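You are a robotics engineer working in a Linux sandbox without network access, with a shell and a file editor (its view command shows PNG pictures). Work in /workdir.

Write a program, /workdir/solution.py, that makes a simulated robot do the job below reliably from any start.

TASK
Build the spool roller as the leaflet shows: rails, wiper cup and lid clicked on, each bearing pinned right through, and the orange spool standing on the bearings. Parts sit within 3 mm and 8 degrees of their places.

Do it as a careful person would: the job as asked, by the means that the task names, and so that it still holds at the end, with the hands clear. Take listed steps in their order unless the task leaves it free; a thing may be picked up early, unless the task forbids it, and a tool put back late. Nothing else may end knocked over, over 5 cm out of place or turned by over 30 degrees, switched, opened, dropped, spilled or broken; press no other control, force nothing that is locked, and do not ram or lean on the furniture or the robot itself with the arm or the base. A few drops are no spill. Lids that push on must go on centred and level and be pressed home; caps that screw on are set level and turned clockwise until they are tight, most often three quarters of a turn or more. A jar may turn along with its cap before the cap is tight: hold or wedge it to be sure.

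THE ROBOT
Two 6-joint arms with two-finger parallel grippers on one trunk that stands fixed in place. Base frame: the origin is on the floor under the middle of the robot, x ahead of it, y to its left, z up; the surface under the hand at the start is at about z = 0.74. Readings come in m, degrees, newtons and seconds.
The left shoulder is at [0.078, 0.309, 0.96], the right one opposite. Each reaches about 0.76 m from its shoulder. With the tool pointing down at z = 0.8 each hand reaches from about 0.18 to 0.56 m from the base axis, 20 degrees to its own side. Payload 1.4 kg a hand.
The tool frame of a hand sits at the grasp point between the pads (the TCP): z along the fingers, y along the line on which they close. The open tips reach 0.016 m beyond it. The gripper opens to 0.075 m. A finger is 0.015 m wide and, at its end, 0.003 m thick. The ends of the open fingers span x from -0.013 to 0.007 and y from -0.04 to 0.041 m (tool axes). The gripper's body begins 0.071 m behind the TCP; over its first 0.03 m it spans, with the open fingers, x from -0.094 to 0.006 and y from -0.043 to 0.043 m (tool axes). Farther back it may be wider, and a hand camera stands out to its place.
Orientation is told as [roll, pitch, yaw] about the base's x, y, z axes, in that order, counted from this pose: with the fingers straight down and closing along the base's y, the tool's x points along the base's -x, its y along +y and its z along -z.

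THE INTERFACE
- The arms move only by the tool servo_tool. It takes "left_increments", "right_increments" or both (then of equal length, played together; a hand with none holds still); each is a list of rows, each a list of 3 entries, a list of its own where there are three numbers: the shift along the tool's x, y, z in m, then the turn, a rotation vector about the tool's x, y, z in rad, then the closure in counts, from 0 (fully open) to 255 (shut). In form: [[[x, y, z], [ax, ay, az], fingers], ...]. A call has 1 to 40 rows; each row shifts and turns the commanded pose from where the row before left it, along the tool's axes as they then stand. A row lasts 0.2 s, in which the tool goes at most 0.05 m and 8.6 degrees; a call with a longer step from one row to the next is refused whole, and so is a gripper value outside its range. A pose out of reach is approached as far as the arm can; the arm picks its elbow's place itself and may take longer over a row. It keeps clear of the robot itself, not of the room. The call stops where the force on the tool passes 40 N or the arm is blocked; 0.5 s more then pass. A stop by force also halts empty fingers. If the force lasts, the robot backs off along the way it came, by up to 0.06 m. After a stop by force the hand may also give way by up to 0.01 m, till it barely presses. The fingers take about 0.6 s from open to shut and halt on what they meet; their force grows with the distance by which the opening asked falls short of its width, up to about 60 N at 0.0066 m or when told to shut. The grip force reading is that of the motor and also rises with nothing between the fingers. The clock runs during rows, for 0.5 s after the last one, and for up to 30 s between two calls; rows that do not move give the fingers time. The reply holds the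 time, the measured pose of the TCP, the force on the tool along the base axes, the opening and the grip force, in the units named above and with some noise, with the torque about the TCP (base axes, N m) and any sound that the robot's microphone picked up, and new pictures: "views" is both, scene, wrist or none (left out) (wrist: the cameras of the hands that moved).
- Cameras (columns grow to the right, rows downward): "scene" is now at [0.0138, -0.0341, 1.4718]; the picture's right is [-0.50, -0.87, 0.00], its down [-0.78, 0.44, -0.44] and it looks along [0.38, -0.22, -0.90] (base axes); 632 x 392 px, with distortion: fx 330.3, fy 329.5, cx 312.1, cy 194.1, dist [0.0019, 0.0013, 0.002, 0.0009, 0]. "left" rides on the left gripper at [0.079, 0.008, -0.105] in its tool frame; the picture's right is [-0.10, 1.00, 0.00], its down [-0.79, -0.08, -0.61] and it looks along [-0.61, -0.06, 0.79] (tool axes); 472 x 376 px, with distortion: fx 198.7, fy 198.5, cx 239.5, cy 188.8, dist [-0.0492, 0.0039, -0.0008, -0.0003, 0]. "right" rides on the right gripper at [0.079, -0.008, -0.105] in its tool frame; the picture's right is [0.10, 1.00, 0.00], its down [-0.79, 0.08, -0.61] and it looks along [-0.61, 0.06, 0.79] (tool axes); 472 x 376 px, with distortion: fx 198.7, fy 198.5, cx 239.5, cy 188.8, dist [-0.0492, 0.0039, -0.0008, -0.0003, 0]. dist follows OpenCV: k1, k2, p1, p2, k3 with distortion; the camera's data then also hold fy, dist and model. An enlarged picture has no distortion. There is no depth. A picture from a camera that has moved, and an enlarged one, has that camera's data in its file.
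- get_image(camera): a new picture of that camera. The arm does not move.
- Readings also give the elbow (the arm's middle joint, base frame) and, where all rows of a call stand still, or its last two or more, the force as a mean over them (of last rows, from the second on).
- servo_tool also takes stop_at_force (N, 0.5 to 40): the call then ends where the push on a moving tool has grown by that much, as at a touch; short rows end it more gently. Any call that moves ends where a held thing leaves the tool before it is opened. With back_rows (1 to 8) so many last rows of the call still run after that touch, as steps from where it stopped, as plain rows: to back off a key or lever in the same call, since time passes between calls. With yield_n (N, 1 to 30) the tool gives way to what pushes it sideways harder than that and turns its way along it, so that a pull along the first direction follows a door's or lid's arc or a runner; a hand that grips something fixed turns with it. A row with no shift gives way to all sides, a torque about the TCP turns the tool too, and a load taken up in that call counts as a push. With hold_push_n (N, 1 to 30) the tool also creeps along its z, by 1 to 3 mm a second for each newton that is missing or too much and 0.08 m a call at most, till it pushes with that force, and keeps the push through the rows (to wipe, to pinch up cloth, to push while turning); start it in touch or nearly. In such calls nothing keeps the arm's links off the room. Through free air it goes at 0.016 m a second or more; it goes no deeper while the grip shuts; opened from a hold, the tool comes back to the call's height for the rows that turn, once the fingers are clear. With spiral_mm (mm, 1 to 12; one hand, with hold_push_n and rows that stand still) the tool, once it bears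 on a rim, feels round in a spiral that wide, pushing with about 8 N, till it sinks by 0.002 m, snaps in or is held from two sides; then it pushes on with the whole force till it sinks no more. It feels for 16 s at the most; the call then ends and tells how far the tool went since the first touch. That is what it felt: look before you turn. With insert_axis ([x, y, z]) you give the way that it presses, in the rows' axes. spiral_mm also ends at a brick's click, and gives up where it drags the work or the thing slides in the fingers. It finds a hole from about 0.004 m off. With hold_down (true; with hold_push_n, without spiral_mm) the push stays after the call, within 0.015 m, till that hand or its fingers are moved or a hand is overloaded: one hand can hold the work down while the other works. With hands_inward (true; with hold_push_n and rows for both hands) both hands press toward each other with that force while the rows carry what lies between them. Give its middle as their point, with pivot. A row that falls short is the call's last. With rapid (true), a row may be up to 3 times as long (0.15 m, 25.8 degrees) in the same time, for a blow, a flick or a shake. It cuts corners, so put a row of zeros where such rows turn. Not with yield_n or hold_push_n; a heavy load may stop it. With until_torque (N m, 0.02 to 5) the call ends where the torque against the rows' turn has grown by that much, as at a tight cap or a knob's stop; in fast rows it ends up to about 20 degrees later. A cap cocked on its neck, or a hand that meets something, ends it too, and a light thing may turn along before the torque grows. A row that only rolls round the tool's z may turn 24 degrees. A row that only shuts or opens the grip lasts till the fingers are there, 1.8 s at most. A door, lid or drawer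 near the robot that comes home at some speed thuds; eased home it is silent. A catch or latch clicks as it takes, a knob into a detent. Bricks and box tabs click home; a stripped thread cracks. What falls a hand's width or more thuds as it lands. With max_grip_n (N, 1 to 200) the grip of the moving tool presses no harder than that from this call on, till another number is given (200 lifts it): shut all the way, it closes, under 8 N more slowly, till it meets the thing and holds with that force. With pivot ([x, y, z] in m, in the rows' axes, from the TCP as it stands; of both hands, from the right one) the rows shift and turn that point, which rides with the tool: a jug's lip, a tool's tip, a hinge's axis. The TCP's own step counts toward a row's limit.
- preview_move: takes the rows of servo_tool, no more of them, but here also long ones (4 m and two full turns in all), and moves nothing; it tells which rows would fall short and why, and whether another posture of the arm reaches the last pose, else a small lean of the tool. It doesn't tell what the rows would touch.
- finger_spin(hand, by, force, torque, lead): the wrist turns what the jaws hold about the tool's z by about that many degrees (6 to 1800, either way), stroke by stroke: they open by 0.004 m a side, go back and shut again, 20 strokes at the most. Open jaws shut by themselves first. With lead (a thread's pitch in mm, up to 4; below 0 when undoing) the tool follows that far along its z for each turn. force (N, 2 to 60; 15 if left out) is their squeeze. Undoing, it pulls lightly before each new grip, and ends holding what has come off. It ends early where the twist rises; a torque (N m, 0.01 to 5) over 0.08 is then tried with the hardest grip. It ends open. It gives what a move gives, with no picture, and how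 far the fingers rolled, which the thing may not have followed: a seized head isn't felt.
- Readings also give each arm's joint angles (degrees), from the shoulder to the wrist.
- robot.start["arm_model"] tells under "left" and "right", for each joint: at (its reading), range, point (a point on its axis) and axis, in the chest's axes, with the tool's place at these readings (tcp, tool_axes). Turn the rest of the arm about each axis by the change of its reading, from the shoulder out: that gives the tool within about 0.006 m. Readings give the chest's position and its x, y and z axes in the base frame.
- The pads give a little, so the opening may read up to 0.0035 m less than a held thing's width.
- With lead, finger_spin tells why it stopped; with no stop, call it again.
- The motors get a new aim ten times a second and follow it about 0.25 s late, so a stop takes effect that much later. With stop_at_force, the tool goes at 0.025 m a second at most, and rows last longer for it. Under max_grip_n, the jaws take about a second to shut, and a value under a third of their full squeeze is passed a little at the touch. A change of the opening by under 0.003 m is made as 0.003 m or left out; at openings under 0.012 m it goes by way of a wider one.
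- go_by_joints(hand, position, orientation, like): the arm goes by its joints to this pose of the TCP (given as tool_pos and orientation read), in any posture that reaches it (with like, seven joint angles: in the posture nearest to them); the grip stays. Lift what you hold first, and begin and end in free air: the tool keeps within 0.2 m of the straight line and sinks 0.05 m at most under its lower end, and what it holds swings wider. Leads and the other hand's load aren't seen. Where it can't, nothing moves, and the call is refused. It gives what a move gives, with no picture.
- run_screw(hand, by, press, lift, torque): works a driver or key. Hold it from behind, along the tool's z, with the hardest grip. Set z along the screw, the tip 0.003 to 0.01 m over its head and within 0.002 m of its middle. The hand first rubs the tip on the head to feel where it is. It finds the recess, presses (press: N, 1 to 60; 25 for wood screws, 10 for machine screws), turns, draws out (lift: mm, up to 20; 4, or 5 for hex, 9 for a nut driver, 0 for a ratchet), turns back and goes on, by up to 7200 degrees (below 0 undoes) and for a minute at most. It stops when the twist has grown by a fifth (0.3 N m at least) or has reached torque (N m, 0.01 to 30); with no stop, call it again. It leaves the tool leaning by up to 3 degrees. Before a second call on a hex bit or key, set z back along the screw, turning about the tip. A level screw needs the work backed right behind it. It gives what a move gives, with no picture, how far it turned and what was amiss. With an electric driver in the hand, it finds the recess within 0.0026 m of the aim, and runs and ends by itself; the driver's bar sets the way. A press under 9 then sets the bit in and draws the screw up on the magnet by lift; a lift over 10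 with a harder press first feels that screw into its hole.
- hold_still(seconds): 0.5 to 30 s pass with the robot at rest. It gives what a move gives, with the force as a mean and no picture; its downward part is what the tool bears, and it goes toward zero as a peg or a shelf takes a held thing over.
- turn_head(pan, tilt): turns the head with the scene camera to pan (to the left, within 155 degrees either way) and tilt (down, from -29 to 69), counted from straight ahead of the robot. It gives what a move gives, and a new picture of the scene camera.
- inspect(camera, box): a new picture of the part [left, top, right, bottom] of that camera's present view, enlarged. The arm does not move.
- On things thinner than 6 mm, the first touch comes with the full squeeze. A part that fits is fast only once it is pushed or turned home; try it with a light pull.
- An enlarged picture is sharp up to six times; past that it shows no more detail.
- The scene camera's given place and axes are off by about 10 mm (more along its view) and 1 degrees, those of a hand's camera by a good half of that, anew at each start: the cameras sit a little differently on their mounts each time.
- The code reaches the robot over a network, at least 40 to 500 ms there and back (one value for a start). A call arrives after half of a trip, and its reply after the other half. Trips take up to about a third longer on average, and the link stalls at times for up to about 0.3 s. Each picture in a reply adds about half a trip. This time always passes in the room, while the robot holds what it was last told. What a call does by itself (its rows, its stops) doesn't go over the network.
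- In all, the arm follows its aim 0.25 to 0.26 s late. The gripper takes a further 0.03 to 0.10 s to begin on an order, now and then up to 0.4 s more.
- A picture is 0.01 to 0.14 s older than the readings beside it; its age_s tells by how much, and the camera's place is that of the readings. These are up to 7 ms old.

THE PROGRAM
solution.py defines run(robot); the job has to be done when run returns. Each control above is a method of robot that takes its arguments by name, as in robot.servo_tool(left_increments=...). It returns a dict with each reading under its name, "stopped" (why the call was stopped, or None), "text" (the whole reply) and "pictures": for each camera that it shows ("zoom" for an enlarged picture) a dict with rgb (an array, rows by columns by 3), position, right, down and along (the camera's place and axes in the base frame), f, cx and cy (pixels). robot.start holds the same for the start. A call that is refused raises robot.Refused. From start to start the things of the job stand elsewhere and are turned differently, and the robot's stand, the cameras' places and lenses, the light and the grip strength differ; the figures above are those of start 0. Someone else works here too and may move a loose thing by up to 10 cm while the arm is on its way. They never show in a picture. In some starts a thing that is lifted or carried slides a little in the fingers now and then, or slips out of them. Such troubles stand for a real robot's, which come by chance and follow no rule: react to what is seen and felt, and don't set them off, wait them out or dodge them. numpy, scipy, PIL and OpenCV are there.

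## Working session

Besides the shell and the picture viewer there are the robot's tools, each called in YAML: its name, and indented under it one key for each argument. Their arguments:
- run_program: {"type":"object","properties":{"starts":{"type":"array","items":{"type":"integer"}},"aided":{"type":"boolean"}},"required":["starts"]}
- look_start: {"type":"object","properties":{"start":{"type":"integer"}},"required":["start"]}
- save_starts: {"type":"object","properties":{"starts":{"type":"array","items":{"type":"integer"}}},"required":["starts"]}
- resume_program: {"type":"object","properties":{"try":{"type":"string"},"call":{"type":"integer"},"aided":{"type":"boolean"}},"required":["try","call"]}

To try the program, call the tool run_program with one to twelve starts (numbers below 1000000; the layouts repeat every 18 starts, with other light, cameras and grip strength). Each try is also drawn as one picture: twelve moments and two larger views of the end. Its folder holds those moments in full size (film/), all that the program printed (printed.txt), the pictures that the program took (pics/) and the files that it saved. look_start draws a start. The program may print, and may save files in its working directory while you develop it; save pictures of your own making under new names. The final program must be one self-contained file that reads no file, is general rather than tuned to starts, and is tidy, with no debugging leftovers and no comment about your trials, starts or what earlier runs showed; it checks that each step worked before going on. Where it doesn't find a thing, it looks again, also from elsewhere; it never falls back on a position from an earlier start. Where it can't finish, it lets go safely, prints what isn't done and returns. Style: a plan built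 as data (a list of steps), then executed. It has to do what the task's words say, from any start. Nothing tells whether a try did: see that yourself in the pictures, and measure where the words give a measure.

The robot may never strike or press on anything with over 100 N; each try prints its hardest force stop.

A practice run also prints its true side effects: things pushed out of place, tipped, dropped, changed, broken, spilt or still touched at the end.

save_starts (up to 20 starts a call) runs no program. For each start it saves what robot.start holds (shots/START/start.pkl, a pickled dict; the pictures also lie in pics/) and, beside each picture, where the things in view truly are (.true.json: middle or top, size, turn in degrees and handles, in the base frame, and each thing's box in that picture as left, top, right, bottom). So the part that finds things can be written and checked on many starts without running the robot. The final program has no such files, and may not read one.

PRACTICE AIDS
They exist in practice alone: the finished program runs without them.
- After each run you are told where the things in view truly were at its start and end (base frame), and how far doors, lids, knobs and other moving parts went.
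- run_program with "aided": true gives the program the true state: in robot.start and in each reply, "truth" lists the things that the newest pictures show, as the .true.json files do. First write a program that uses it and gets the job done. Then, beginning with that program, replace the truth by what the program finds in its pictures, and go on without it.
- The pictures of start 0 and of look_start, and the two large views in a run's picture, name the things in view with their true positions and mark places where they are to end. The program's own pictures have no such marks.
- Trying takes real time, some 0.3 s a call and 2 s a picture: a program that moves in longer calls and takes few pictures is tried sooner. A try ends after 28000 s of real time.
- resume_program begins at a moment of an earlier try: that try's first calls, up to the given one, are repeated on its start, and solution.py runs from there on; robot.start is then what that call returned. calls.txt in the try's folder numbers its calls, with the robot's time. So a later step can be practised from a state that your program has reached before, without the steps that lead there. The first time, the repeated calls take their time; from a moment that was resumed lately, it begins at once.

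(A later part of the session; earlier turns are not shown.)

```bash
cd /workdir; d=$(ls -d runs/*/ | tail -1); grep -v "bold\| mat \|learn\|settle\|way rise\|^truth\|^part at\|^gap" $d/log.txt | cut -c1-130 | awk '/== far left pin/{p=1} p||/^in|^F|==|plan/' | head -100
```

```text
== far right bearing t 0 call 129
plan left 0.37697384365986114 tilts 0.0 14.999999999999996 cpu 0.15797805786132812
in 22 off [ 0.42 -0.2  22.67] rot [-0.07 -0.    0.04] F [-3.7, 2.7, -0.3] gap 8.3
in 18 off [ 0.75 -0.38 18.16] rot [-0.26 -0.    0.16] F [-9.3, 5.5, -0.5] gap 8.3
in 14 off [ 0.12  0.15 13.05] rot [-0.17  0.1   0.19] F [-9.8, 6.1, 0.0] gap 8.3
F 1 off [-1.36  1.53  6.1 ] rot [0.22 0.49 0.33] F [-2.4, 2.0, 0.3] gap 8.3
== near left bearing t 255.3 call 161
plan left 0.13191072837555495 tilts 0.0 0.0 cpu 0.08464217185974121
in 22 off [-2.35  0.44 17.47] rot [ 0.44  0.62 -0.18] F [-4.7, 3.4, -0.9] gap 8.3
in 18 off [ 0.31 -0.76 15.3 ] rot [ 0.14 -0.07 -0.2 ] F [1.2, -0.4, 0.2] gap 8.3
in 14 off [-0.57 -0.42 10.79] rot [ 0.14  0.03 -0.21] F [1.1, -0.6, 0.5] gap 8.3
F 1 off [-1.55  0.55  6.78] rot [ 0.44  0.33 -0.19] F [-2.2, 0.9, 0.8] gap 8.3
== near right bearing t 282.1 call 185
plan left 0.24726830837239255 tilts 4.999999999999992 4.999999999999992 cpu 0.03561234474182129
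in 22 off [-0.47  0.54 21.35] rot [-0.03 -0.13  0.1 ] F [-9.7, 7.2, -0.9] gap 8.3
in 18 off [ 0.23 -0.09 18.55] rot [-0.13 -0.23  0.14] F [1.6, -0.8, 0.6] gap 8.3
in 14 off [-0.3   0.26 13.73] rot [-0.02 -0.03  0.14] F [-0.1, 0.1, 0.3] gap 8.3
F 1 off [-1.88  1.93  8.42] rot [0.17 0.26 0.25] F [-2.6, 1.5, 0.5] gap 8.3
== far left pin t 314.9 call 215
```

```bash
cd /workdir; ls; ls src dev runs; wc -l src/* dev/*
```

```text
build.py
dev
lib.py
mont.py
pics
runs
shots
solution.py
src
start0
t1.py
t10.py
t11.py
t12.py
t13.py
t14.py
t15.py
t16.py
t2.py
t3.py
t4.py
t5.py
t6.py
t7.py
t8.py
t9.py
v
dev:
dims.py
eng.py
ex.py
meas.py
plot.py
r.py
vis.py
x1.py

runs:
002_start14
003_start14
004_start14
005_start14
006_start14
007_start14
008_start10
009_start15
009_start9
010_start14
011_start14
012_start14
013_start14
014_start14
015_start14
016_start14

src:
dbg.py
p1_geom.py
p2_vision.py
p3_arm.py
p4_parts.py
p6_reach.py
   56 src/dbg.py
  272 src/p1_geom.py
  277 src/p2_vision.py
  270 src/p3_arm.py
   90 src/p4_parts.py
   91 src/p6_reach.py
   59 dev/dims.py
   94 dev/eng.py
   88 dev/ex.py
   20 dev/meas.py
   16 dev/plot.py
    6 dev/r.py
   77 dev/vis.py
   98 dev/x1.py
 1514 total
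```

```bash
cd /workdir; cat src/p0*.py 2>/dev/null; cat src/p1_geom.py
```

```text
"""Builds the spool roller of the leaflet.

The head camera finds the parts, the ruled mat calibrates the arms, and edge models of the parts
are fitted to the hand cameras' pictures before every grip and every fit. PLAN lists the steps.
Lengths are in metres, except where shapes and offsets are written down, which is in millimetres.
"""
from dataclasses import dataclass, field
from functools import lru_cache
from itertools import product

import cv2
import numpy as np
from scipy import ndimage
from scipy.spatial import ConvexHull
from scipy.spatial.transform import Rotation

MM = 0.001
TABLE = 0.74
EX, EY, EZ = np.eye(3)


class Trouble(Exception):
    """An attempt that did not work out."""


# ---------------------------------------------------------------- poses

def unit(v):
    v = np.asarray(v, float)
    return v / np.maximum(np.linalg.norm(v, axis=-1, keepdims=True), 1e-12)


def pose(R=np.eye(3), p=(0, 0, 0)):
    R, p = np.asarray(R, float), np.asarray(p, float)
    T = np.zeros(np.broadcast_shapes(R.shape[:-2], p.shape[:-1]) + (4, 4))
    T[..., :3, :3], T[..., :3, 3], T[..., 3, 3] = R, p, 1
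    return T


def spin(vector):
    """Rotation matrices of rotation vectors."""
    vector = np.asarray(vector, float)
    return Rotation.from_rotvec(vector.reshape(-1, 3)).as_matrix().reshape(vector.shape + (3,))


def turn(axis, degrees):
    return pose(spin(np.radians(degrees)[..., None] * np.asarray(axis)))


def shift(x=0, y=0, z=0):
    return pose(p=np.array([x, y, z]) * MM)


def moved(T, offset):
    return pose(p=offset) @ T


def twist(x):
    """The pose of six numbers: a shift and a rotation vector."""
    return pose(spin(x[..., 3:]), x[..., :3])


def untwist(T):
    turns = Rotation.from_matrix(T[..., :3, :3].reshape(-1, 3, 3)).as_rotvec()
    return np.concatenate([T[..., :3, 3], turns.reshape(T.shape[:-2] + (3,))], -1)


def inv(T):
    return np.linalg.inv(T)


def apply(T, points):
    return np.asarray(points) @ np.swapaxes(T[..., :3, :3], -1, -2) + T[..., None, :3, 3].reshape(
        T.shape[:-2] + (1,) * (np.ndim(points) > 1) + (3,))


def angle(a, b):
    return np.degrees(np.arccos(np.clip((unit(a) * unit(b)).sum(-1), -1, 1)))


def spread(millimetres, degrees):
    """Standard deviations of a pose, along and about three axes."""
    return np.r_[np.ones(3) * millimetres * MM, np.radians(np.ones(3) * degrees)]


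# ---------------------------------------------------------------- shapes

def circle(centre, axis, radius, count):
    u = unit(np.cross(axis, EX if abs(axis[0]) < 0.7 else EY))
    t = np.linspace(0, 2 * np.pi, count, endpoint=False)[:, None]
    return np.asarray(centre) + radius * (np.cos(t) * u + np.sin(t) * np.cross(axis, u))


class Shape:
    """Edges to look for in pictures, and convex solids that hide things and can be bumped into."""

    def __init__(self):
        self.points, self.tangents, self.skin = np.zeros((3, 0, 3))
        self.tubes, self.solids, self.hulls = [], [], []

    def path(self, corners, closed=False):
        corners = np.array(corners, float)
        for a, b in list(zip(corners, np.roll(corners, -1, 0)))[:None if closed else -1]:
            count = max(1, round(np.linalg.norm(b - a) / 0.7))
            t = (np.arange(count)[:, None] + 0.5) / count
            self.points = np.vstack([self.points, (a + t * (b - a)) * MM])
            self.tangents = np.vstack([self.tangents, np.tile(unit(b - a), (count, 1))])
        return self

    def ring(self, centre, axis, radius):
        points = circle(centre, axis, radius, round(9 * radius))
        self.points = np.vstack([self.points, points * MM])
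        self.tangents = np.vstack([self.tangents, unit(np.cross(axis, points - centre))])
        return self

    def solid(self, corners, spacing=6):
        corners = np.array(corners, float) * MM
        hull = ConvexHull(corners)
        self.solids.append(hull.equations[np.unique(hull.equations.round(6), axis=0, return_index=True)[1]])
        self.hulls.append(corners[hull.vertices])
        skin = [corners[hull.vertices]]
        for face in corners[hull.simplices]:
            n = int(np.ptp(face, axis=0).max() / (0.7 * spacing * MM)) + 1
            skin.append(np.array([(i, j, n - i - j) for i in range(n + 1) for j in range(n + 1 - i)]) @ face / n)
        skin = np.vstack(skin)
        sparse = np.unique(np.round(skin / (spacing * MM)), axis=0, return_index=True)[1]
        self.skin = np.vstack([self.skin, skin[np.union1d(sparse, np.arange(len(hull.vertices)))]])
        return self

    def box(self, xs, ys, zs, spacing=6):
        return self.solid(list(product(xs, ys, zs)), spacing)

    def prism(self, outline, offset):
        a = np.array(outline, float)
        self.path(a, True).path(a + offset, True)
        for corner in a:
            self.path([corner, corner + offset])
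        return self.solid([*a, *(a + offset)])

    def lathe(self, profile, rings=(), origin=(0, 0, 0)):
        """A convex body turned about z from (height, radius) pairs; rings tells which of them show."""
        centres = [np.add(origin, h * EZ) for h, _ in profile]
        radii = [r for _, r in profile]
        for k in range(len(profile) - 1):
            self.tubes.append((centres[k] * MM, centres[k + 1] * MM, radii[k] * MM, radii[k + 1] * MM))
        for k in rings:
            self.ring(centres[k], EZ, radii[k])
        return self.solid(np.vstack([circle(c, EZ, r, 24) for c, r in zip(centres, radii)]))

    def edges(self, eye):
        """Points and tangents of all edges, with the outlines of round bodies as seen from the eye."""
        points, tangents = [self.points], [self.tangents]
        for a, b, r0, r1 in self.tubes:
            out = (eye - a) * (1, 1, 0)
            facing = (r0 + (r1 - r0) * (eye - a)[2] / (b - a)[2]) / max(np.linalg.norm(out), 1e-9)
            count = max(1, round(abs(b - a)[2] / (0.7 * MM)))
            t = (np.arange(count)[:, None] + 0.5) / count
            for side in (-1, 1) if abs(facing) < 1 else ():
                n = facing * unit(out) + side * np.sqrt(1 - facing ** 2) * np.cross(EZ, unit(out))
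                line = b - a + (r1 - r0) * n
                points.append(a + r0 * n + t * line)
                tangents.append(np.tile(unit(line), (count, 1)))
        return np.vstack(points), np.vstack(tangents)

    def hides(self, points, eye, grow):
        hidden = np.zeros(len(points), bool)
        for planes in self.solids:
            height = points @ planes[:, :3].T + planes[:, 3] - grow
            rate = (eye - points) @ planes[:, :3].T
            t = -height / np.where(np.abs(rate) < 1e-12, 1e-12, rate)
            hidden |= (np.where(rate < 0, t, 0).max(1, initial=0) < np.where(rate >= 0, t, 1).min(1, initial=1))
        return hidden

    def distance(self, points):
        """The least distance of the points from the solids, if under 30 mm; below zero inside."""
        least = 30 * MM
        for planes, hull in zip(self.solids, self.hulls):
            near = points[((points > hull.min(0) - least) & (points < hull.max(0) + least)).all(1)] \
                if least > 0 else points[((points > hull.min(0)) & (points < hull.max(0))).all(1)]
            if len(near):
                least = min(least, (near @ planes[:, :3].T + planes[:, 3]).max(1).min())
        return least


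def base_shape():
    s = Shape().prism([(91, 27, 0), (82, 36, 0), (-82, 36, 0), (-91, 27, 0),
                       (-91, -27, 0), (-82, -36, 0), (82, -36, 0), (91, -27, 0)], (0, 0, 11.7))
    for x, y in product((8, 38), (-20.5, 20.5)):
        s.lathe([(0, 4), (7, 4), (9, 2.75)], (0, 2), (x, y, 11.7))
    square = np.array([(1, 1, 0), (-1, 1, 0), (-1, -1, 0), (1, -1, 0)])
    foot, top = 5 * square + (-71, 0, 11.7), 3.5 * square + (-71, 0, 20.7)
    return s.prism(foot, (0, 0, 7)).path(top, True).solid([*(foot + (0, 0, 7)), *top])


def rail_shape():
    s = Shape()

    def outline(y):
        return [(-62, y, 0), (-62, y, 22), (-51, y, 35.5), (51, y, 35.5), (62, y, 22), (62, y, 0)]

    for side in (-1, 1):
        outer, inner = side * 10.25, side * 5.15
        s.path(outline(outer), True).path(outline(inner)[1:5]).solid(outline(outer) + outline(inner))
        for end in (-1, 1):
            s.path([(end * 51, inner, 35.5), (end * 51, outer, 35.5)])
            s.ring((end * 42, outer, 27), EY, 5).ring((end * 42, inner, 27), EY, 5)
        s.path([(side * 62, -10.25, 0), (side * 62, 10.25, 0)])
        s.path([(side * 62, -10.25, 22), (side * 62, 10.25, 22)])
        s.path([(side * 57.6, -5.15, 22), (side * 57.6, 5.15, 22)])
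        s.box((side * 57.6, side * 62), (-10.25, 10.25), (0, 22))
    return s.box((-26.3, 26.3), (-10.25, 10.25), (0, 21)).box((-62, 62), (-10.25, 10.25), (0, 11.3))


def bearing_shape():
    s = Shape().lathe([(-4.5, 15), (4.5, 15)], (0, 1))
    for z, radius in product((-4.5, 4.5), (5.1, 7.5, 12.7)):
        s.ring((0, 0, z), EZ, radius)
    return s


def pin_shape():
    return Shape().lathe([(-12, 7), (-11, 8), (0, 8)], (0, 2)).lathe([(0, 4.8), (20.5, 4.8), (23, 3.2)], (2,))


def cup_shape():
    s = Shape().lathe([(0, 14.75), (21.5, 14.75)], (0, 1)).lathe([(21.5, 12.05), (27, 12.05), (28, 11.25)], (0, 1, 2))
    return s.ring((0, 0, 28), EZ, 10)


def plug_shape():
    return Shape().lathe([(-13, 8.4), (-12, 9.45), (12, 9.45), (13, 8.4)], (0, 3))


def lid_shape():
    return Shape().lathe([(0, 14.75), (20, 14.75)], (0, 1)).lathe([(20, 3), (24, 3)], (1,))


def spool_shape():
    s = Shape().lathe([(-19, 52.5), (19, 52.5)], (0, 1))
    for side in (-1, 1):
        s.lathe([(side * 19, 70), (side * 22, 70)], (0, 1))
        s.ring((0, 0, side * 22), EZ, 62).ring((0, 0, side * 22), EZ, 28.5)
    return s


def on_both_fingers(gap, *corners):
    return [[(x, side * (y + gap / 2), z) for x, y, z in corners] for side in (-1, 1)]


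def finger_outline(gap):
    """The edges of the fingers that the hand's camera sees, in the tool's frame."""
    s = Shape()
    for line in (((6, -0.1, 15.2), (-7.3, -0.1, 15.2), (-44.9, 1.8, -28)), ((6, 3, 14.5), (6, 6.1, -3)),
                 ((6, 7.85, -12), (6, 15.4, -30)), ((6, 0.9, 15.5), (6, 2, 15.5))):
        for corners in on_both_fingers(gap, *line):
            s.path(corners)
    return s


@lru_cache(None)
def hand_shape(gap, with_camera=False):
    """The fingers at an opening in mm and the gripper's body, in the tool's frame."""
    s = Shape().box((-94, 12), (-52, 52), (-170, -68), 14)
    knee = ((6.5, 0, -10), (6.5, 7.5, -10), (-29.5, 0, -10), (-29.5, 4, -10))
    for corners in on_both_fingers(gap, (6.3, 0, 15.5), (6.3, 3, 15.5), (-7.3, 0, 15.5), (-7.3, 2.5, 15.5), *knee):
        s.solid(corners, 2.5)
    for corners in on_both_fingers(gap, *knee, (9, 0, -65), (9, 31, -65), (-78, 0, -65), (-78, 12, -65)):
        s.solid(corners, 7)
    camera = [(x, y, z) for x, z in ((98, -89), (113, -110), (70, -145), (55, -122)) for y in (-26, 26)]
    return s.solid(camera, 10) if with_camera else s
```

```bash
cd /workdir; cat src/p2_vision.py
```

```text
# ---------------------------------------------------------------- pictures

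def camera_pose(picture):
    u, _, v = np.linalg.svd(np.array([picture["right"], picture["down"], picture["along"]]).T)
    return pose(u @ v, picture["position"])


def picture_box(picture, direction, zoom):
    """The box of a camera's view that is centred on a direction in the camera's frame."""
    size = np.array(picture["rgb"].shape[1::-1], float)
    slope = direction[:2] / max(direction[2], 1e-3)
    slope = slope * (1 + picture["dist"][0] * min(slope @ slope, 2))
    half = size / zoom / 2
    middle = np.clip((picture["cx"], picture["cy"]) + picture["f"] * slope, half, size - half)
    return [*(middle - half).tolist(), *(middle + half).tolist()]


def sample(image, pixels):
    flat = pixels.reshape(-1, 2).astype(np.float32)
    rows = np.pad(flat, ((0, 1000 - len(flat) % 1000), (0, 0))).reshape(-1, 1000, 2)
    values = cv2.remap(image, rows[..., 0], rows[..., 1], cv2.INTER_LINEAR, borderMode=cv2.BORDER_REPLICATE)
    return values.reshape((-1,) + image.shape[2:])[:len(flat)].reshape(pixels.shape[:-1] + image.shape[2:])


def blur(image, sigma):
    return cv2.GaussianBlur(image.astype(np.float32), (0, 0), sigma)


class View:
    """A picture without distortion, and the pose T of its camera."""

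    def __init__(self, picture):
        self.rgb, self.f, self.centre = picture["rgb"], picture["f"], np.array([picture["cx"], picture["cy"]])
        self.size = np.array(self.rgb.shape[1::-1])
        self.T = camera_pose(picture)
        self.soft = blur(self.rgb, 0.7)
        r, g, b = np.moveaxis(blur(self.rgb, 1.5) + 4, 2, 0)
        self.mat = (g > 1.12 * r) & (g > 0.98 * b) & (b > 0.9 * r)
        self.tensors = {}

    @property
    def eye(self):
        return self.T[:3, 3]

    def pixels(self, points):
        local = (points - self.eye) @ self.T[:3, :3]
        return self.centre + self.f * local[..., :2] / np.maximum(local[..., 2:], 1e-3)

    def rays(self, pixels):
        slopes = (np.asarray(pixels, float) - self.centre) / self.f
        return np.concatenate([slopes, np.ones(slopes.shape[:-1] + (1,))], -1) @ self.T[:3, :3].T

    def ground(self, pixels, height=0.0):
        rays = self.rays(pixels)
        return self.eye + rays * (TABLE + height - self.eye[2]) / np.minimum(rays[..., 2:], -1e-3)

    def shows(self, points, border=4):
        pixels = self.pixels(points)
        return ((pixels > border) & (pixels < self.size - 1 - border)).all(-1)

    def tensor(self, sigma):
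        """Products of the relative colour gradients, with the mat's own lines left out."""
        if sigma not in self.tensors:
            image = blur(self.rgb, sigma)
            gy, gx = np.gradient(image, axis=(0, 1)) / (image.mean(2, keepdims=True) + 30) * 2.5 * sigma
            products = np.dstack([(gx * gx).sum(2), (gx * gy).sum(2), (gy * gy).sum(2)])
            products[ndimage.binary_erosion(self.mat, iterations=int(sigma) + 2, border_value=1)] = 0
            self.tensors[sigma] = products.astype(np.float32)
        return self.tensors[sigma]


# ---------------------------------------------------------------- the ruled mat

CELL = 0.02
BOLD_EVERY = 5


def line_points(view, sigma):
    """Pixels on the middle of the mat's lines, with their normals and strengths."""
    grey = np.log(view.rgb.astype(np.float32).mean(2) + 8)
    gx, gy, xx, yy, xy = (ndimage.gaussian_filter(grey, sigma, order=order)
                          for order in ((0, 1), (1, 0), (0, 2), (2, 0), (1, 1)))
    bend = (xx + yy) / 2 - np.hypot((xx - yy) / 2, xy)
    heading = 0.5 * np.arctan2(2 * xy, xx - yy) + np.pi / 2
    normal = np.dstack([np.cos(heading), np.sin(heading)])
    step = normal * (-(gx * normal[..., 0] + gy * normal[..., 1]) / np.minimum(bend, -1e-9))[..., None]
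    on_mat = ndimage.binary_erosion(ndimage.binary_closing(view.mat, iterations=2), iterations=2)
    found = on_mat & (bend * sigma ** 2 < -0.012) & (np.abs(step) < 0.55).all(2)
    return np.argwhere(found)[:, ::-1] + step[found], normal[found], -bend[found]


def straight_pieces(view, pixels, normals, sigma):
    """Groups line points into straight pieces: the axis each point's line crosses (or -1), and the pieces."""
    local = np.c_[(pixels - view.centre) / view.f, np.ones(len(pixels))]
    planes = unit(np.cross(local, np.c_[-normals[:, 1], normals[:, 0], 0 * normals[:, 0]])) @ view.T[:3, :3].T
    usable = (np.abs(planes[:, :2]).min(1) < 0.25) & (unit(view.rays(pixels))[:, 2] < -0.3)
    crosses, pieces = np.full(len(pixels), -1), []
    for axis in (0, 1):
        chosen = np.nonzero(usable & (np.abs(planes[:, :2]).argmax(1) == axis))[0]
        where = tuple(np.round(pixels[chosen]).astype(int).clip(0, view.size - 1).T[::-1])
        mask = np.zeros(view.rgb.shape[:2], np.uint8)
        mask[where] = 1
        labels = cv2.connectedComponents(cv2.dilate(mask, np.ones((2, 2))))[1][where]
        for label in np.nonzero(np.bincount(labels) >= 7)[0]:
            members = chosen[labels == label]
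            middle = local[members].mean(0)
            _, sizes, directions = np.linalg.svd(local[members] - middle, full_matrices=False)
            if sizes[1] * view.f / np.sqrt(len(members)) < 0.5 * sigma:
                pieces.append((*unit(np.cross(middle, directions[0])), 1 - axis, 0.5 / (sizes[0] * view.f) + 0.003))
                crosses[members] = axis
    return crosses, np.array(pieces).reshape(-1, 5)


def locate_on_mat(view, origin, doubt):
    """The camera's pose from the mat's lines, or None. Bold lines cross at the origin; doubt is
    how far off view.T may be."""
    height = view.eye[2] - TABLE
    sigma = float(np.clip(0.35 * MM * view.f / (1.4 * height), 1, 2))
    pixels, normals, strengths = line_points(view, sigma)
    crosses, pieces = straight_pieces(view, pixels, normals, sigma)
    if min(np.sum(pieces[:, 3] == axis) for axis in (0, 1)) < 8:
        return None
    R, runs, noise = view.T[:3, :3], np.eye(3)[pieces[:, 3].astype(int)], pieces[:, 4]
    for scale in (0.2, 0.1, 0.05, 0.03, 0.02, 0.01, 0.005, 0.005):
        planes = pieces[:, :3] @ R.T
        errors, J = (planes * runs).sum(1), np.cross(planes, runs)
        weights = 1 / noise ** 2 / (1 + (errors / (scale + noise)) ** 2) ** 2
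        R = spin(-np.linalg.solve(J.T * weights @ J + 400 * np.eye(3), J.T * weights @ errors)) @ R
    used = crosses >= 0
    local, strengths = view.rays(pixels[used]) @ view.T[:3, :3], strengths[used]
    crosses = crosses[used]
    across, rays = np.eye(3)[crosses], local @ R.T
    heights = height + np.linspace(-1, 1, 161) * min(0.2 * height, 3 * doubt)
    waves = np.exp(2j * np.pi * heights[:, None] * (rays * across).sum(1) / -rays[:, 2] / CELL) * unit(rays)[:, 2] ** 4
    waves = waves @ across[:, :2]
    best = np.abs(waves).sum(1).argmax()
    eye = np.r_[origin - np.angle(waves[best]) * CELL / 2 / np.pi, TABLE + heights[best]]
    eye[:2] += CELL * np.round((view.eye[:2] - eye[:2]) / CELL)
    for scale in sigma * np.array([3, 2, 1.5, 1, 0.7, 0.5, 0.4, 0.4, 0.4]):
        rays = local @ R.T
        depth = (TABLE - eye[2]) / rays[:, 2]
        line = ((eye + rays * depth[:, None] - np.r_[origin, 0]) * across).sum(1) / CELL
        slope = across - np.outer((rays * across).sum(1) / rays[:, 2], EZ)
        gain = view.f / depth / np.linalg.norm((slope @ R)[:, :2], axis=1)
        errors = (line - np.round(line)) * CELL * gain
        J = np.c_[slope, np.cross(rays * depth[:, None], slope)] * gain[:, None]
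        weights = (gain * CELL > 5 * sigma) / (1 + (errors / scale) ** 2) ** 2
        normal = J.T * weights @ J + np.eye(6)
        step = -np.linalg.solve(normal, J.T * weights @ errors)
        eye, R = eye + step[:3], spin(step[3:]) @ R
    good = np.abs(errors) < 0.6 * sigma
    log("   mat", len(pieces), "inl %.2f" % good.mean(), "sd", np.sqrt(np.diag(inv(normal))[:3]) / MM, "d", (eye - view.eye) / MM)  #D
    if good.mean() < 0.7 or np.sqrt(np.diag(inv(normal))[:3]).max() > 1.2 * MM + 0.002 * height:
        return None
    steps = np.arange(-2, 3)
    for axis in (0, 1):
        lines = [strengths[good & (crosses == axis) & ((np.round(line) + k) % BOLD_EVERY == 0)] for k in steps]
        bold = np.array([np.median(s) if len(s) > 15 else np.nan for s in lines])
        evidence = np.nan_to_num(np.clip(15 * (bold / np.median(strengths[crosses == axis]) - 1.3), -5, 8))
        eye[axis] += CELL * steps[np.argmax(evidence - 0.5 * ((eye[axis] + CELL * steps - view.eye[axis]) / doubt) ** 2)]
        log("   bold", evidence.round(1))  #D
    return pose(R, eye)


# ---------------------------------------------------------------- fitting shapes to edges

def visible_edges(view, bodies, others, spacing=3):
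    """Points and tangents on the edges of bodies (shape and pose each) that the view shows."""
    found = []
    for k, (shape, T) in enumerate(bodies):
        eye = apply(inv(T), view.eye)
        stride = max(1, round(spacing * np.linalg.norm(eye) / view.f / (0.7 * MM)))
        points, tangents = (a[::stride] for a in shape.edges(eye))
        seen = view.shows(apply(T, points))
        seen[seen] = ~shape.hides(points[seen], eye, -0.15 * MM)
        points = apply(T, points)
        for other, place in [*bodies[:k], *bodies[k + 1:]]:
            seen[seen] = ~other.hides(apply(inv(place), points[seen]), apply(inv(place), view.eye), -0.15 * MM)
        for other, place in others:
            seen[seen] = ~other.hides(apply(inv(place), points[seen]), apply(inv(place), view.eye), 0.4 * MM)
        found.append(np.c_[points, tangents @ T[:3, :3].T][seen])
    return np.hsplit(np.vstack(found), 2)


def edge_pixels(view, points, tangents):
    pixels = view.pixels(points)
    along = unit(view.pixels(points + 1e-4 * tangents) - pixels)
    return pixels, along[..., ::-1] * (-1, 1)


def nearest_edges(view, pixels, normals, radius):
    """For each pixel, the way along its normal to the likeliest edge, and how clear that edge is."""
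    offsets = np.arange(-radius - 1.5, radius + 1.6, 0.5)
    along = normals[:, ::-1] * (1, -1)
    profile = sum(sample(view.soft, (pixels + k * along)[:, None] + offsets[:, None] * normals[:, None])
                  for k in (-1.5, 0, 1.5)) / 3
    rise = np.linalg.norm(profile[:, 4:] - profile[:, :-4], axis=2)
    peak = (rise[:, 1:-1] >= rise[:, :-2]) & (rise[:, 1:-1] > rise[:, 2:])
    contrast = peak * rise[:, 1:-1] / (profile[:, 3:-3].mean(2) + 30)
    offsets = offsets[3:-3]
    best = (np.minimum(contrast, 0.35) * np.exp(-0.5 * (offsets / (0.6 * radius)) ** 2)).argmax(1)
    rows = np.arange(len(pixels))
    a, b, c = (rise[rows, best + k] for k in range(3))
    return (offsets[best] + 0.25 * (a - c) / np.minimum(a - 2 * b + c, -1e-6),
            np.clip((contrast[rows, best] - 0.04) / 0.12, 0, 1))


def edge_support(view, points, tangents, sigma):
    """How well the picture's edges run along the given ones, from 0 to 1 (for many poses at once)."""
    pixels, normals = edge_pixels(view, points, tangents)
    xx, xy, yy = np.moveaxis(sample(view.tensor(sigma), pixels), -1, 0)
    nx, ny = np.moveaxis(normals, -1, 0)
    across = np.maximum(xx * nx * nx + 2 * xy * nx * ny + yy * ny * ny, 0)
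    strength = np.maximum(np.sqrt(across) - 1.5 * np.sqrt(np.maximum(xx + yy - across, 0)), 0)
    return (strength / (strength + 0.08) * view.shows(points, 0)).mean(-1)


@dataclass
class Fit:
    change: np.ndarray      # carries the poses that were assumed to the poses that are seen
    match: float            # the share of the edge points that lie on an edge
    count: int              # the number of edge points in view
    surprise: float         # the squared size of the change, in standard deviations


def refine(view, bodies, others, frame, doubt, x, radii):
    """Pulls the bodies onto the picture's edges, starting from the twist x in the frame."""
    back, match, points = inv(frame), 0.0, []
    for radius in radii:
        change = frame @ twist(x) @ back
        points, tangents = visible_edges(view, [(s, change @ T) for s, T in bodies], others)
        if len(points) < 10:
            break
        pixels, normals = edge_pixels(view, points, tangents)
        offsets, clarity = nearest_edges(view, pixels, normals, radius)
        goal, local = (pixels * normals).sum(1) + offsets, apply(back @ inv(change), points)
        for scale in radius / np.array([2, 3, 4]):
            errors = (view.pixels(apply(frame @ twist(x + 1e-5 * np.eye(7, 6, -1)), local)) * normals).sum(2) - goal
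            errors, J = errors[0], (errors[1:] - errors[0]).T / 1e-5
            weights = 0.4 * clarity / (1 + (errors / scale) ** 2) ** 2 / max(scale, 1) ** 2
            x = x - np.linalg.solve(J.T * weights @ J + np.diag(doubt ** -2), J.T * weights @ errors + x / doubt ** 2)
        match = float(np.mean((clarity > 0.15) * np.exp(-0.5 * (errors / 0.8) ** 2)))
    return Fit(frame @ twist(x) @ back, match, len(points), float(np.sum((x / doubt) ** 2)))


def fit(view, bodies, others, frame, doubt, seeds=4):
    """Fits bodies that move as one, and may be off by the standard deviations in doubt along and about
    the frame's axes. Many poses are scored first, and the best are refined."""
    points, tangents = visible_edges(view, bodies, others)
    if len(points) < 10:
        return Fit(np.eye(4), 0.0, len(points), 0.0)
    some = slice(None, None, 1 + len(points) // 120)
    points, tangents = apply(inv(frame), points[some]), tangents[some] @ frame[:3, :3]
    random = np.random.default_rng(0)
    guesses, width = np.zeros((1, 6)), 1.3
    unmoved = view.pixels(apply(frame, points))
    for _ in range(3):
        x = np.vstack([guesses, guesses[random.integers(len(guesses), size=900)]
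                       + width * doubt * random.normal(size=(900, 6))])
        places = frame @ twist(x)
        placed = apply(places, points)
        pixels = view.pixels(placed)
        sigma = int(np.clip(np.median(np.abs(pixels - unmoved)) * width / 6, 1, 4))
        score = edge_support(view, placed, tangents @ np.swapaxes(places[:, :3, :3], 1, 2), sigma)
        score -= 0.003 * ((x / doubt) ** 2).sum(1)
        kept = []
        for k in np.argsort(-score)[:200]:
            if len(kept) < 2 * seeds and all(np.abs(pixels[k] - pixels[j]).mean() > 1.2 * sigma for j in kept):
                kept.append(k)
        guesses, width = x[kept], width / 2.8
    fits = [refine(view, bodies, others, frame, doubt, x, (4, 3)) for x in [np.zeros(6), *guesses[:seeds]]]
    best = max(fits, key=lambda f: f.match - 0.003 * f.surprise)
    best = refine(view, bodies, others, frame, doubt, untwist(inv(frame) @ best.change @ frame), (3, 2, 2))
    show_fit(view, bodies, others, frame, best)  #D
    return best
```

```bash
cd /workdir; cat src/p3_arm.py
```

```text
# ---------------------------------------------------------------- arms

STIFFNESS = np.array([80, 80, 80, 10, 10, 10.0])                  # N m per radian of each joint
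FRICTION = np.radians([0.28, 0.25, 0.13, 0.15, 0.25, 0.25])        # how far each joint trails its aim
PLAY = np.radians(0.13)                                            # slack in the first joint's gear
SAG = np.array([0, -0.02, 0.03, -0.05, 0, 0])                      # flex per metre of lever
ERROR_SIZES = np.r_[[0.04] * 6, [0.015] * 3, [0.012] * 2, spread(1.2, 0.5)]
FINGERS_DOWN = turn(EY, 180)
REAL_JOINTS = [0, 1, 3, 4, 5, 6]
WIDE_OPEN = 75


def dragged(drag, step):
    """Where joints stand within their friction, from -1 to 1, after a step."""
    return drag + (np.sign(step) - drag) * (1 - np.exp(-(step / np.radians(0.4)) ** 2))


class Chain:
    """An arm's nominal kinematics, with the joints counted alike for both arms."""

    def __init__(self, model, chest):
        axes, points = (np.array(model[key])[REAL_JOINTS] for key in ("axis", "point"))
        mirror = np.sign(axes[0, 2])
        self.signs, self.zero = np.array([mirror, 1, 1, 1, mirror, mirror]), np.array([0, 0, 0, 0, 90, 0])
        self.low, self.high = np.sort(np.radians(self.signs * (np.array(model["range"])[REAL_JOINTS].T - self.zero)), 0)
        self.origin = np.array(chest) + np.r_[points[0, :2], points[1, 2]]
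        wrist = points[4] + axes[4] * ((points[3] - points[4]) @ axes[4])
        links = np.diff([np.r_[points[0, :2], points[1, 2]], *points[1:4], wrist], axis=0)
        self.lengths = np.linalg.norm(links, axis=1)
        self.bend = np.radians(model["at"][1] + model["at"][3] - angle(links[2], EZ))
        self.tip = np.array(model["tool_axes"]) @ (model["tcp"] - wrist)

    def reading(self, q):
        return np.insert(np.degrees(q) * self.signs + self.zero, 2, 0).tolist()

    def frames(self, q):
        """The tool's pose, and a point on and the direction of each joint's axis."""
        q = np.moveaxis(np.asarray(q), -1, 0)[..., None]
        out, side = np.cos(q[0]) * EX + np.sin(q[0]) * EY, np.cos(q[0]) * EY - np.sin(q[0]) * EX
        points = [self.origin + 0 * out]
        for length, pitch in zip(self.lengths, (np.pi / 2, q[1], q[1] + q[2] - self.bend, q[1] + q[2] + q[3])):
            points.append(points[-1] + length * (np.sin(pitch) * out + np.cos(pitch) * EZ))
        R = spin(q[0] * EZ) @ spin(pitch * EY) @ spin(q[4] * EX)
        axes = [EZ + 0 * out, side, side, side, R[..., 0], R[..., 2]]
        R = R @ spin(q[5] * EZ)
        return pose(R, points[-1] + R @ self.tip), np.stack(points + points[-1:], -2), np.stack(axes, -2)

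    def forward(self, q):
        return self.frames(q)[0]

    def levers(self, q, point=None):
        """How the tool's centre, or another point of it, moves with each joint."""
        T, points, axes = self.frames(q)
        return np.cross(axes, (T[..., :3, 3] if point is None else point)[..., None, :] - points)

    def inverse(self, T):
        """The joints for poses of the tool; not a number where the arm is too short."""
        wrist = T[..., :3, 3] - T[..., :3, :3] @ self.tip - self.origin
        heading = np.arctan2(wrist[..., 1], wrist[..., 0])
        R = spin(-heading[..., None] * EZ) @ T[..., :3, :3]
        pitch = np.arctan2(R[..., 0, 2], R[..., 2, 2]) % (2 * np.pi)
        offset, upper, fore, hand = self.lengths
        out = np.hypot(wrist[..., 0], wrist[..., 1]) - offset - hand * np.sin(pitch)
        up = wrist[..., 2] - hand * np.cos(pitch)
        cosine = (out ** 2 + up ** 2 - upper ** 2 - fore ** 2) / (2 * upper * fore)
        elbow = np.arccos(np.where(np.abs(cosine) < 0.985, cosine, np.nan))
        shoulder = np.arctan2(out, up) - np.arctan2(fore * np.sin(elbow), upper + fore * np.cos(elbow))
        return np.stack([heading, shoulder, elbow + self.bend, pitch - shoulder - elbow - self.bend,
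                         -np.arcsin(R[..., 1, 2].clip(-1, 1)), np.arctan2(R[..., 1, 0], R[..., 1, 1])], -1)

    def room(self, q):
        """Degrees left to the nearest joint limit."""
        return np.nan_to_num(np.degrees(np.minimum(q - self.low, self.high - q).min(-1)), nan=-90)


class Arm:
    """One arm with its camera. Poses are the true ones, in the frame that the mat gives."""

    def __init__(self, robot, side):
        self.robot, self.side, self.picture = robot, side, robot.start["pictures"][side]
        self.chain = Chain(robot.start["arm_model"][side], robot.start["chest position"])
        self.q = self.aim = self.motors = self.chain.inverse(self.read_pose(robot.start))
        self.given_mount = inv(self.read_pose(robot.start)) @ camera_pose(self.picture)
        self.mount = self.given_mount
        self.errors, self.local, self.sightings = np.zeros(len(ERROR_SIZES)), np.eye(4), []
        self.drag = np.zeros(6)
        self.bias = np.zeros(6)         # how far each joint rests from its aim, friction aside
        self.closure, self.gap, self.squeeze, self.in_step = 0, WIDE_OPEN, 200, False

    # ---- where the arm is

    def read_pose(self, reply):
        R = Rotation.from_euler("xyz", reply[self.side + "_orientation"], degrees=True).as_matrix()
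        return pose(R, reply[self.side + "_tool_pos"]) @ FINGERS_DOWN

    def note(self, motors):
        q = np.r_[np.clip(self.q[0], motors[0] - PLAY, motors[0] + PLAY), motors[1:]]
        self.drag, self.q, self.motors = dragged(self.drag, q - self.q), q, motors

    def read(self, reply):
        self.note(self.chain.inverse(self.read_pose(reply)))
        self.gap = reply[self.side + "_finger_gap"] / MM
        log_reply(self, reply)  #D

    def flex(self, q, errors):
        return errors[:6] + (SAG + np.r_[0, errors[6:9], 0, 0]) * self.chain.levers(q)[..., 2]

    def model(self, q, errors):
        return moved(self.chain.forward(q + self.flex(q, errors)), np.r_[errors[9:11], 0]) @ twist(errors[11:])

    def pose_at(self, q):
        return self.model(q, self.errors) @ self.local

    @property
    def pose(self):
        return self.pose_at(self.q)

    def joints_for(self, T):
        true = self.chain.inverse(moved(T @ inv(twist(self.errors[11:]) @ self.local), -np.r_[self.errors[9:11], 0]))
        safe = np.nan_to_num(true)
        return true - self.flex(safe - self.flex(safe, self.errors), self.errors)

    def lean_into(self, q, force, point=None):
        """How far the joints' aims must lie beyond them for the tool to press with a force."""
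        return self.chain.levers(np.nan_to_num(q), point) @ force / STIFFNESS

    def learn(self, seen):
        """Takes in a sighting of the tool's true pose and fits the arm's errors to all sightings."""
        self.sightings.append((self.q, seen))
        joints, poses = map(np.array, zip(*self.sightings[-40:]))
        for _ in range(3):
            trials = self.errors + 1e-5 * np.eye(len(self.errors) + 1, len(self.errors), -1)
            misses = np.array([untwist(inv(self.model(joints, e)) @ poses) for e in trials]) / spread(0.8, 0.2)
            miss, J = misses[0].ravel(), (misses[1:] - misses[0]).reshape(len(self.errors), -1).T / 1e-5
            weights = 1 / np.sqrt(1 + (miss / 3) ** 2)
            self.errors = self.errors - np.linalg.solve(J.T * weights @ J + np.diag(ERROR_SIZES ** -2),
                                                        J.T * weights @ miss + self.errors / ERROR_SIZES ** 2)
        self.local = inv(self.model(self.q, self.errors)) @ seen

    # ---- looking

    def look(self, point, zoom):
        direction = apply(inv(self.pose @ self.mount), point)
        reply = self.robot.inspect(camera=self.side, box=picture_box(self.picture, direction, zoom))
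        view = View(reply["pictures"]["zoom"])
        self.note(self.chain.inverse(view.T @ inv(self.given_mount)))
        view.T = self.pose @ self.mount
        keep_view(view, self, reply)  #D
        return view

    def take_bearings(self, view, origin):
        """Corrects the view and the arm's pose by the mat's lines; tells whether they could be read."""
        T = locate_on_mat(view, origin, (15 if len(self.sightings) < 2 else 5) * MM)
        if T is not None:
            view.T = T
            self.learn(T @ inv(self.mount))
            log("   learn", self.side, "local", untwist(self.local) / spread(1, 1))  #D
        return T is not None

    def hand(self):
        return hand_shape(round(self.gap)), self.pose

    def find_fingers(self):
        """Measures where the camera sits, from the outline of the open fingers."""
        view = self.look(apply(self.pose, -8 * MM * EZ), 2.2)
        frame = pose(view.T[:3, :3], self.pose[:3, 3])
        found = fit(view, [(finger_outline(self.gap), self.pose)], [], frame, spread((4, 4, 7), 0.3), seeds=8)
        if found.match > 0.6:
            self.mount = inv(found.change @ self.pose) @ view.T
        return found.match > 0.6

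    # ---- moving

    def play(self, aims, pace=1.0, **options):
        """Leads the joints' aims through a list of postures; tells whether all of it was played."""
        rows, last = [], self.chain.forward(self.aim)
        for aim in aims:
            aim = np.clip(aim, self.chain.low + 0.01, self.chain.high - 0.01)
            way = np.linspace(self.aim, aim, 9)
            steps = untwist(inv(self.chain.forward(way[:-1])) @ self.chain.forward(way[1:])) / spread(30, 6.5)
            count = int(8 * np.linalg.norm(steps.reshape(-1, 3), axis=1).max() / pace) + 1
            for T in self.chain.forward(np.linspace(self.aim, aim, count + 1)[1:]):
                step = untwist(inv(last) @ T).tolist()
                rows.append([step[:3], step[3:], self.closure])
                last = T
            self.aim = aim
        for first in range(0, len(rows), 40):
            reply = self.robot.servo_tool(**{self.side + "_increments": rows[first:first + 40]}, **options)
            self.read(reply)
            if reply["stopped"] or " short" in reply["text"]:
                self.aim, self.bias, self.in_step = self.q, np.zeros(6), False
                return False
        return True

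    def get_in_step(self):
        """After a stop the robot's own aim is only roughly known: in free air, gives it a new one."""
        if not self.in_step:
            aim = np.clip(self.q, self.chain.low + 0.03, self.chain.high - 0.03)
            T = self.chain.forward(aim) @ inv(FINGERS_DOWN)
            self.read(self.robot.go_by_joints(
                hand=self.side, position=T[:3, 3].tolist(), like=self.chain.reading(aim),
                orientation=Rotation.from_matrix(T[:3, :3]).as_euler("xyz", degrees=True).tolist()))
            self.aim, self.bias, self.in_step = aim, np.zeros(6), True

    def aims_along(self, way):
        """Aims that carry the joints through the postures in spite of their friction."""
        aims, q, drag = [], self.q, self.drag
        for goal in way:
            drag = dragged(drag, goal - q)
            self.bias = self.bias * np.exp(-np.abs(goal - q).max() / np.radians(15))
            aims.append(goal + self.bias + FRICTION * drag)
            q = goal
        return aims

    def play_freely(self, aims, pace=1.0):
        """Plays aims in free air, and learns by how much the joints stay behind."""
        done = self.play(aims, pace)
        if done:
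            self.bias = np.clip(self.aim - self.q - FRICTION * self.drag, -0.03, 0.03)
        return done

    def follow(self, way, pace=1.0):
        return self.play_freely(self.aims_along(way), pace)

    def line_to(self, T, step=12 * MM):
        start = self.pose
        x = untwist(inv(start) @ T)
        count = int(max(np.linalg.norm(x[:3]) / step, np.linalg.norm(x[3:]) / 0.08)) + 1
        way = self.joints_for(start @ twist(np.linspace(0, 1, count + 1)[1:, None] * x))
        if self.chain.room(way).min() < -1.5:
            raise Trouble("a straight move leaves the arm's reach")
        return way

    def move(self, T):
        return self.follow(self.line_to(T))

    def nudge(self, offset):
        aim = self.chain.inverse(moved(self.chain.forward(self.aim), 0.7 * offset))
        if np.isnan(aim).any():
            return False
        heading = np.sign(aim[0] - self.aim[0]) * min(1, abs(aim[0] - self.aim[0]) / np.radians(0.06))
        aim[0] += 0.7 * (PLAY * heading - abs(heading) * (self.motors[0] - self.q[0]))
        return self.play_freely([aim])

    def settle(self, T, point, tolerance, tries=4):
        """Moves to a pose and corrects until a point there is within the tolerance (mm along x, y, z)."""
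        change = untwist(inv(self.pose) @ T)
        done = self.move(T) if np.abs(change / spread(2.5, 0.8)).max() > 1 else True
        for _ in range(tries):
            miss = apply(self.pose @ inv(T), point) - point
            log("   settle", miss / MM)  #D
            if not done or np.linalg.norm(miss / MM / tolerance) < 1:
                break
            done = self.nudge(-miss)
        return done

    def press(self, T, force, point, steps=1):
        """Aims at a pose, and beyond it so that a point there presses with a force."""
        q = self.joints_for(T)
        goal = self.aims_along([q])[0] + self.lean_into(q, force, point)
        return self.play(np.linspace(self.aim, goal, steps + 1)[1:])

    def set_fingers(self, gap, squeeze=200):
        """Opens the fingers to a gap in mm, or shuts them (gap 0) with at most the squeeze in newtons."""
        self.closure = round(255 * (1 - min(gap, WIDE_OPEN) / WIDE_OPEN))
        options = {"max_grip_n": squeeze} if squeeze != self.squeeze else {}
        self.squeeze = squeeze
        self.play([self.aim] * 2, **options)
```

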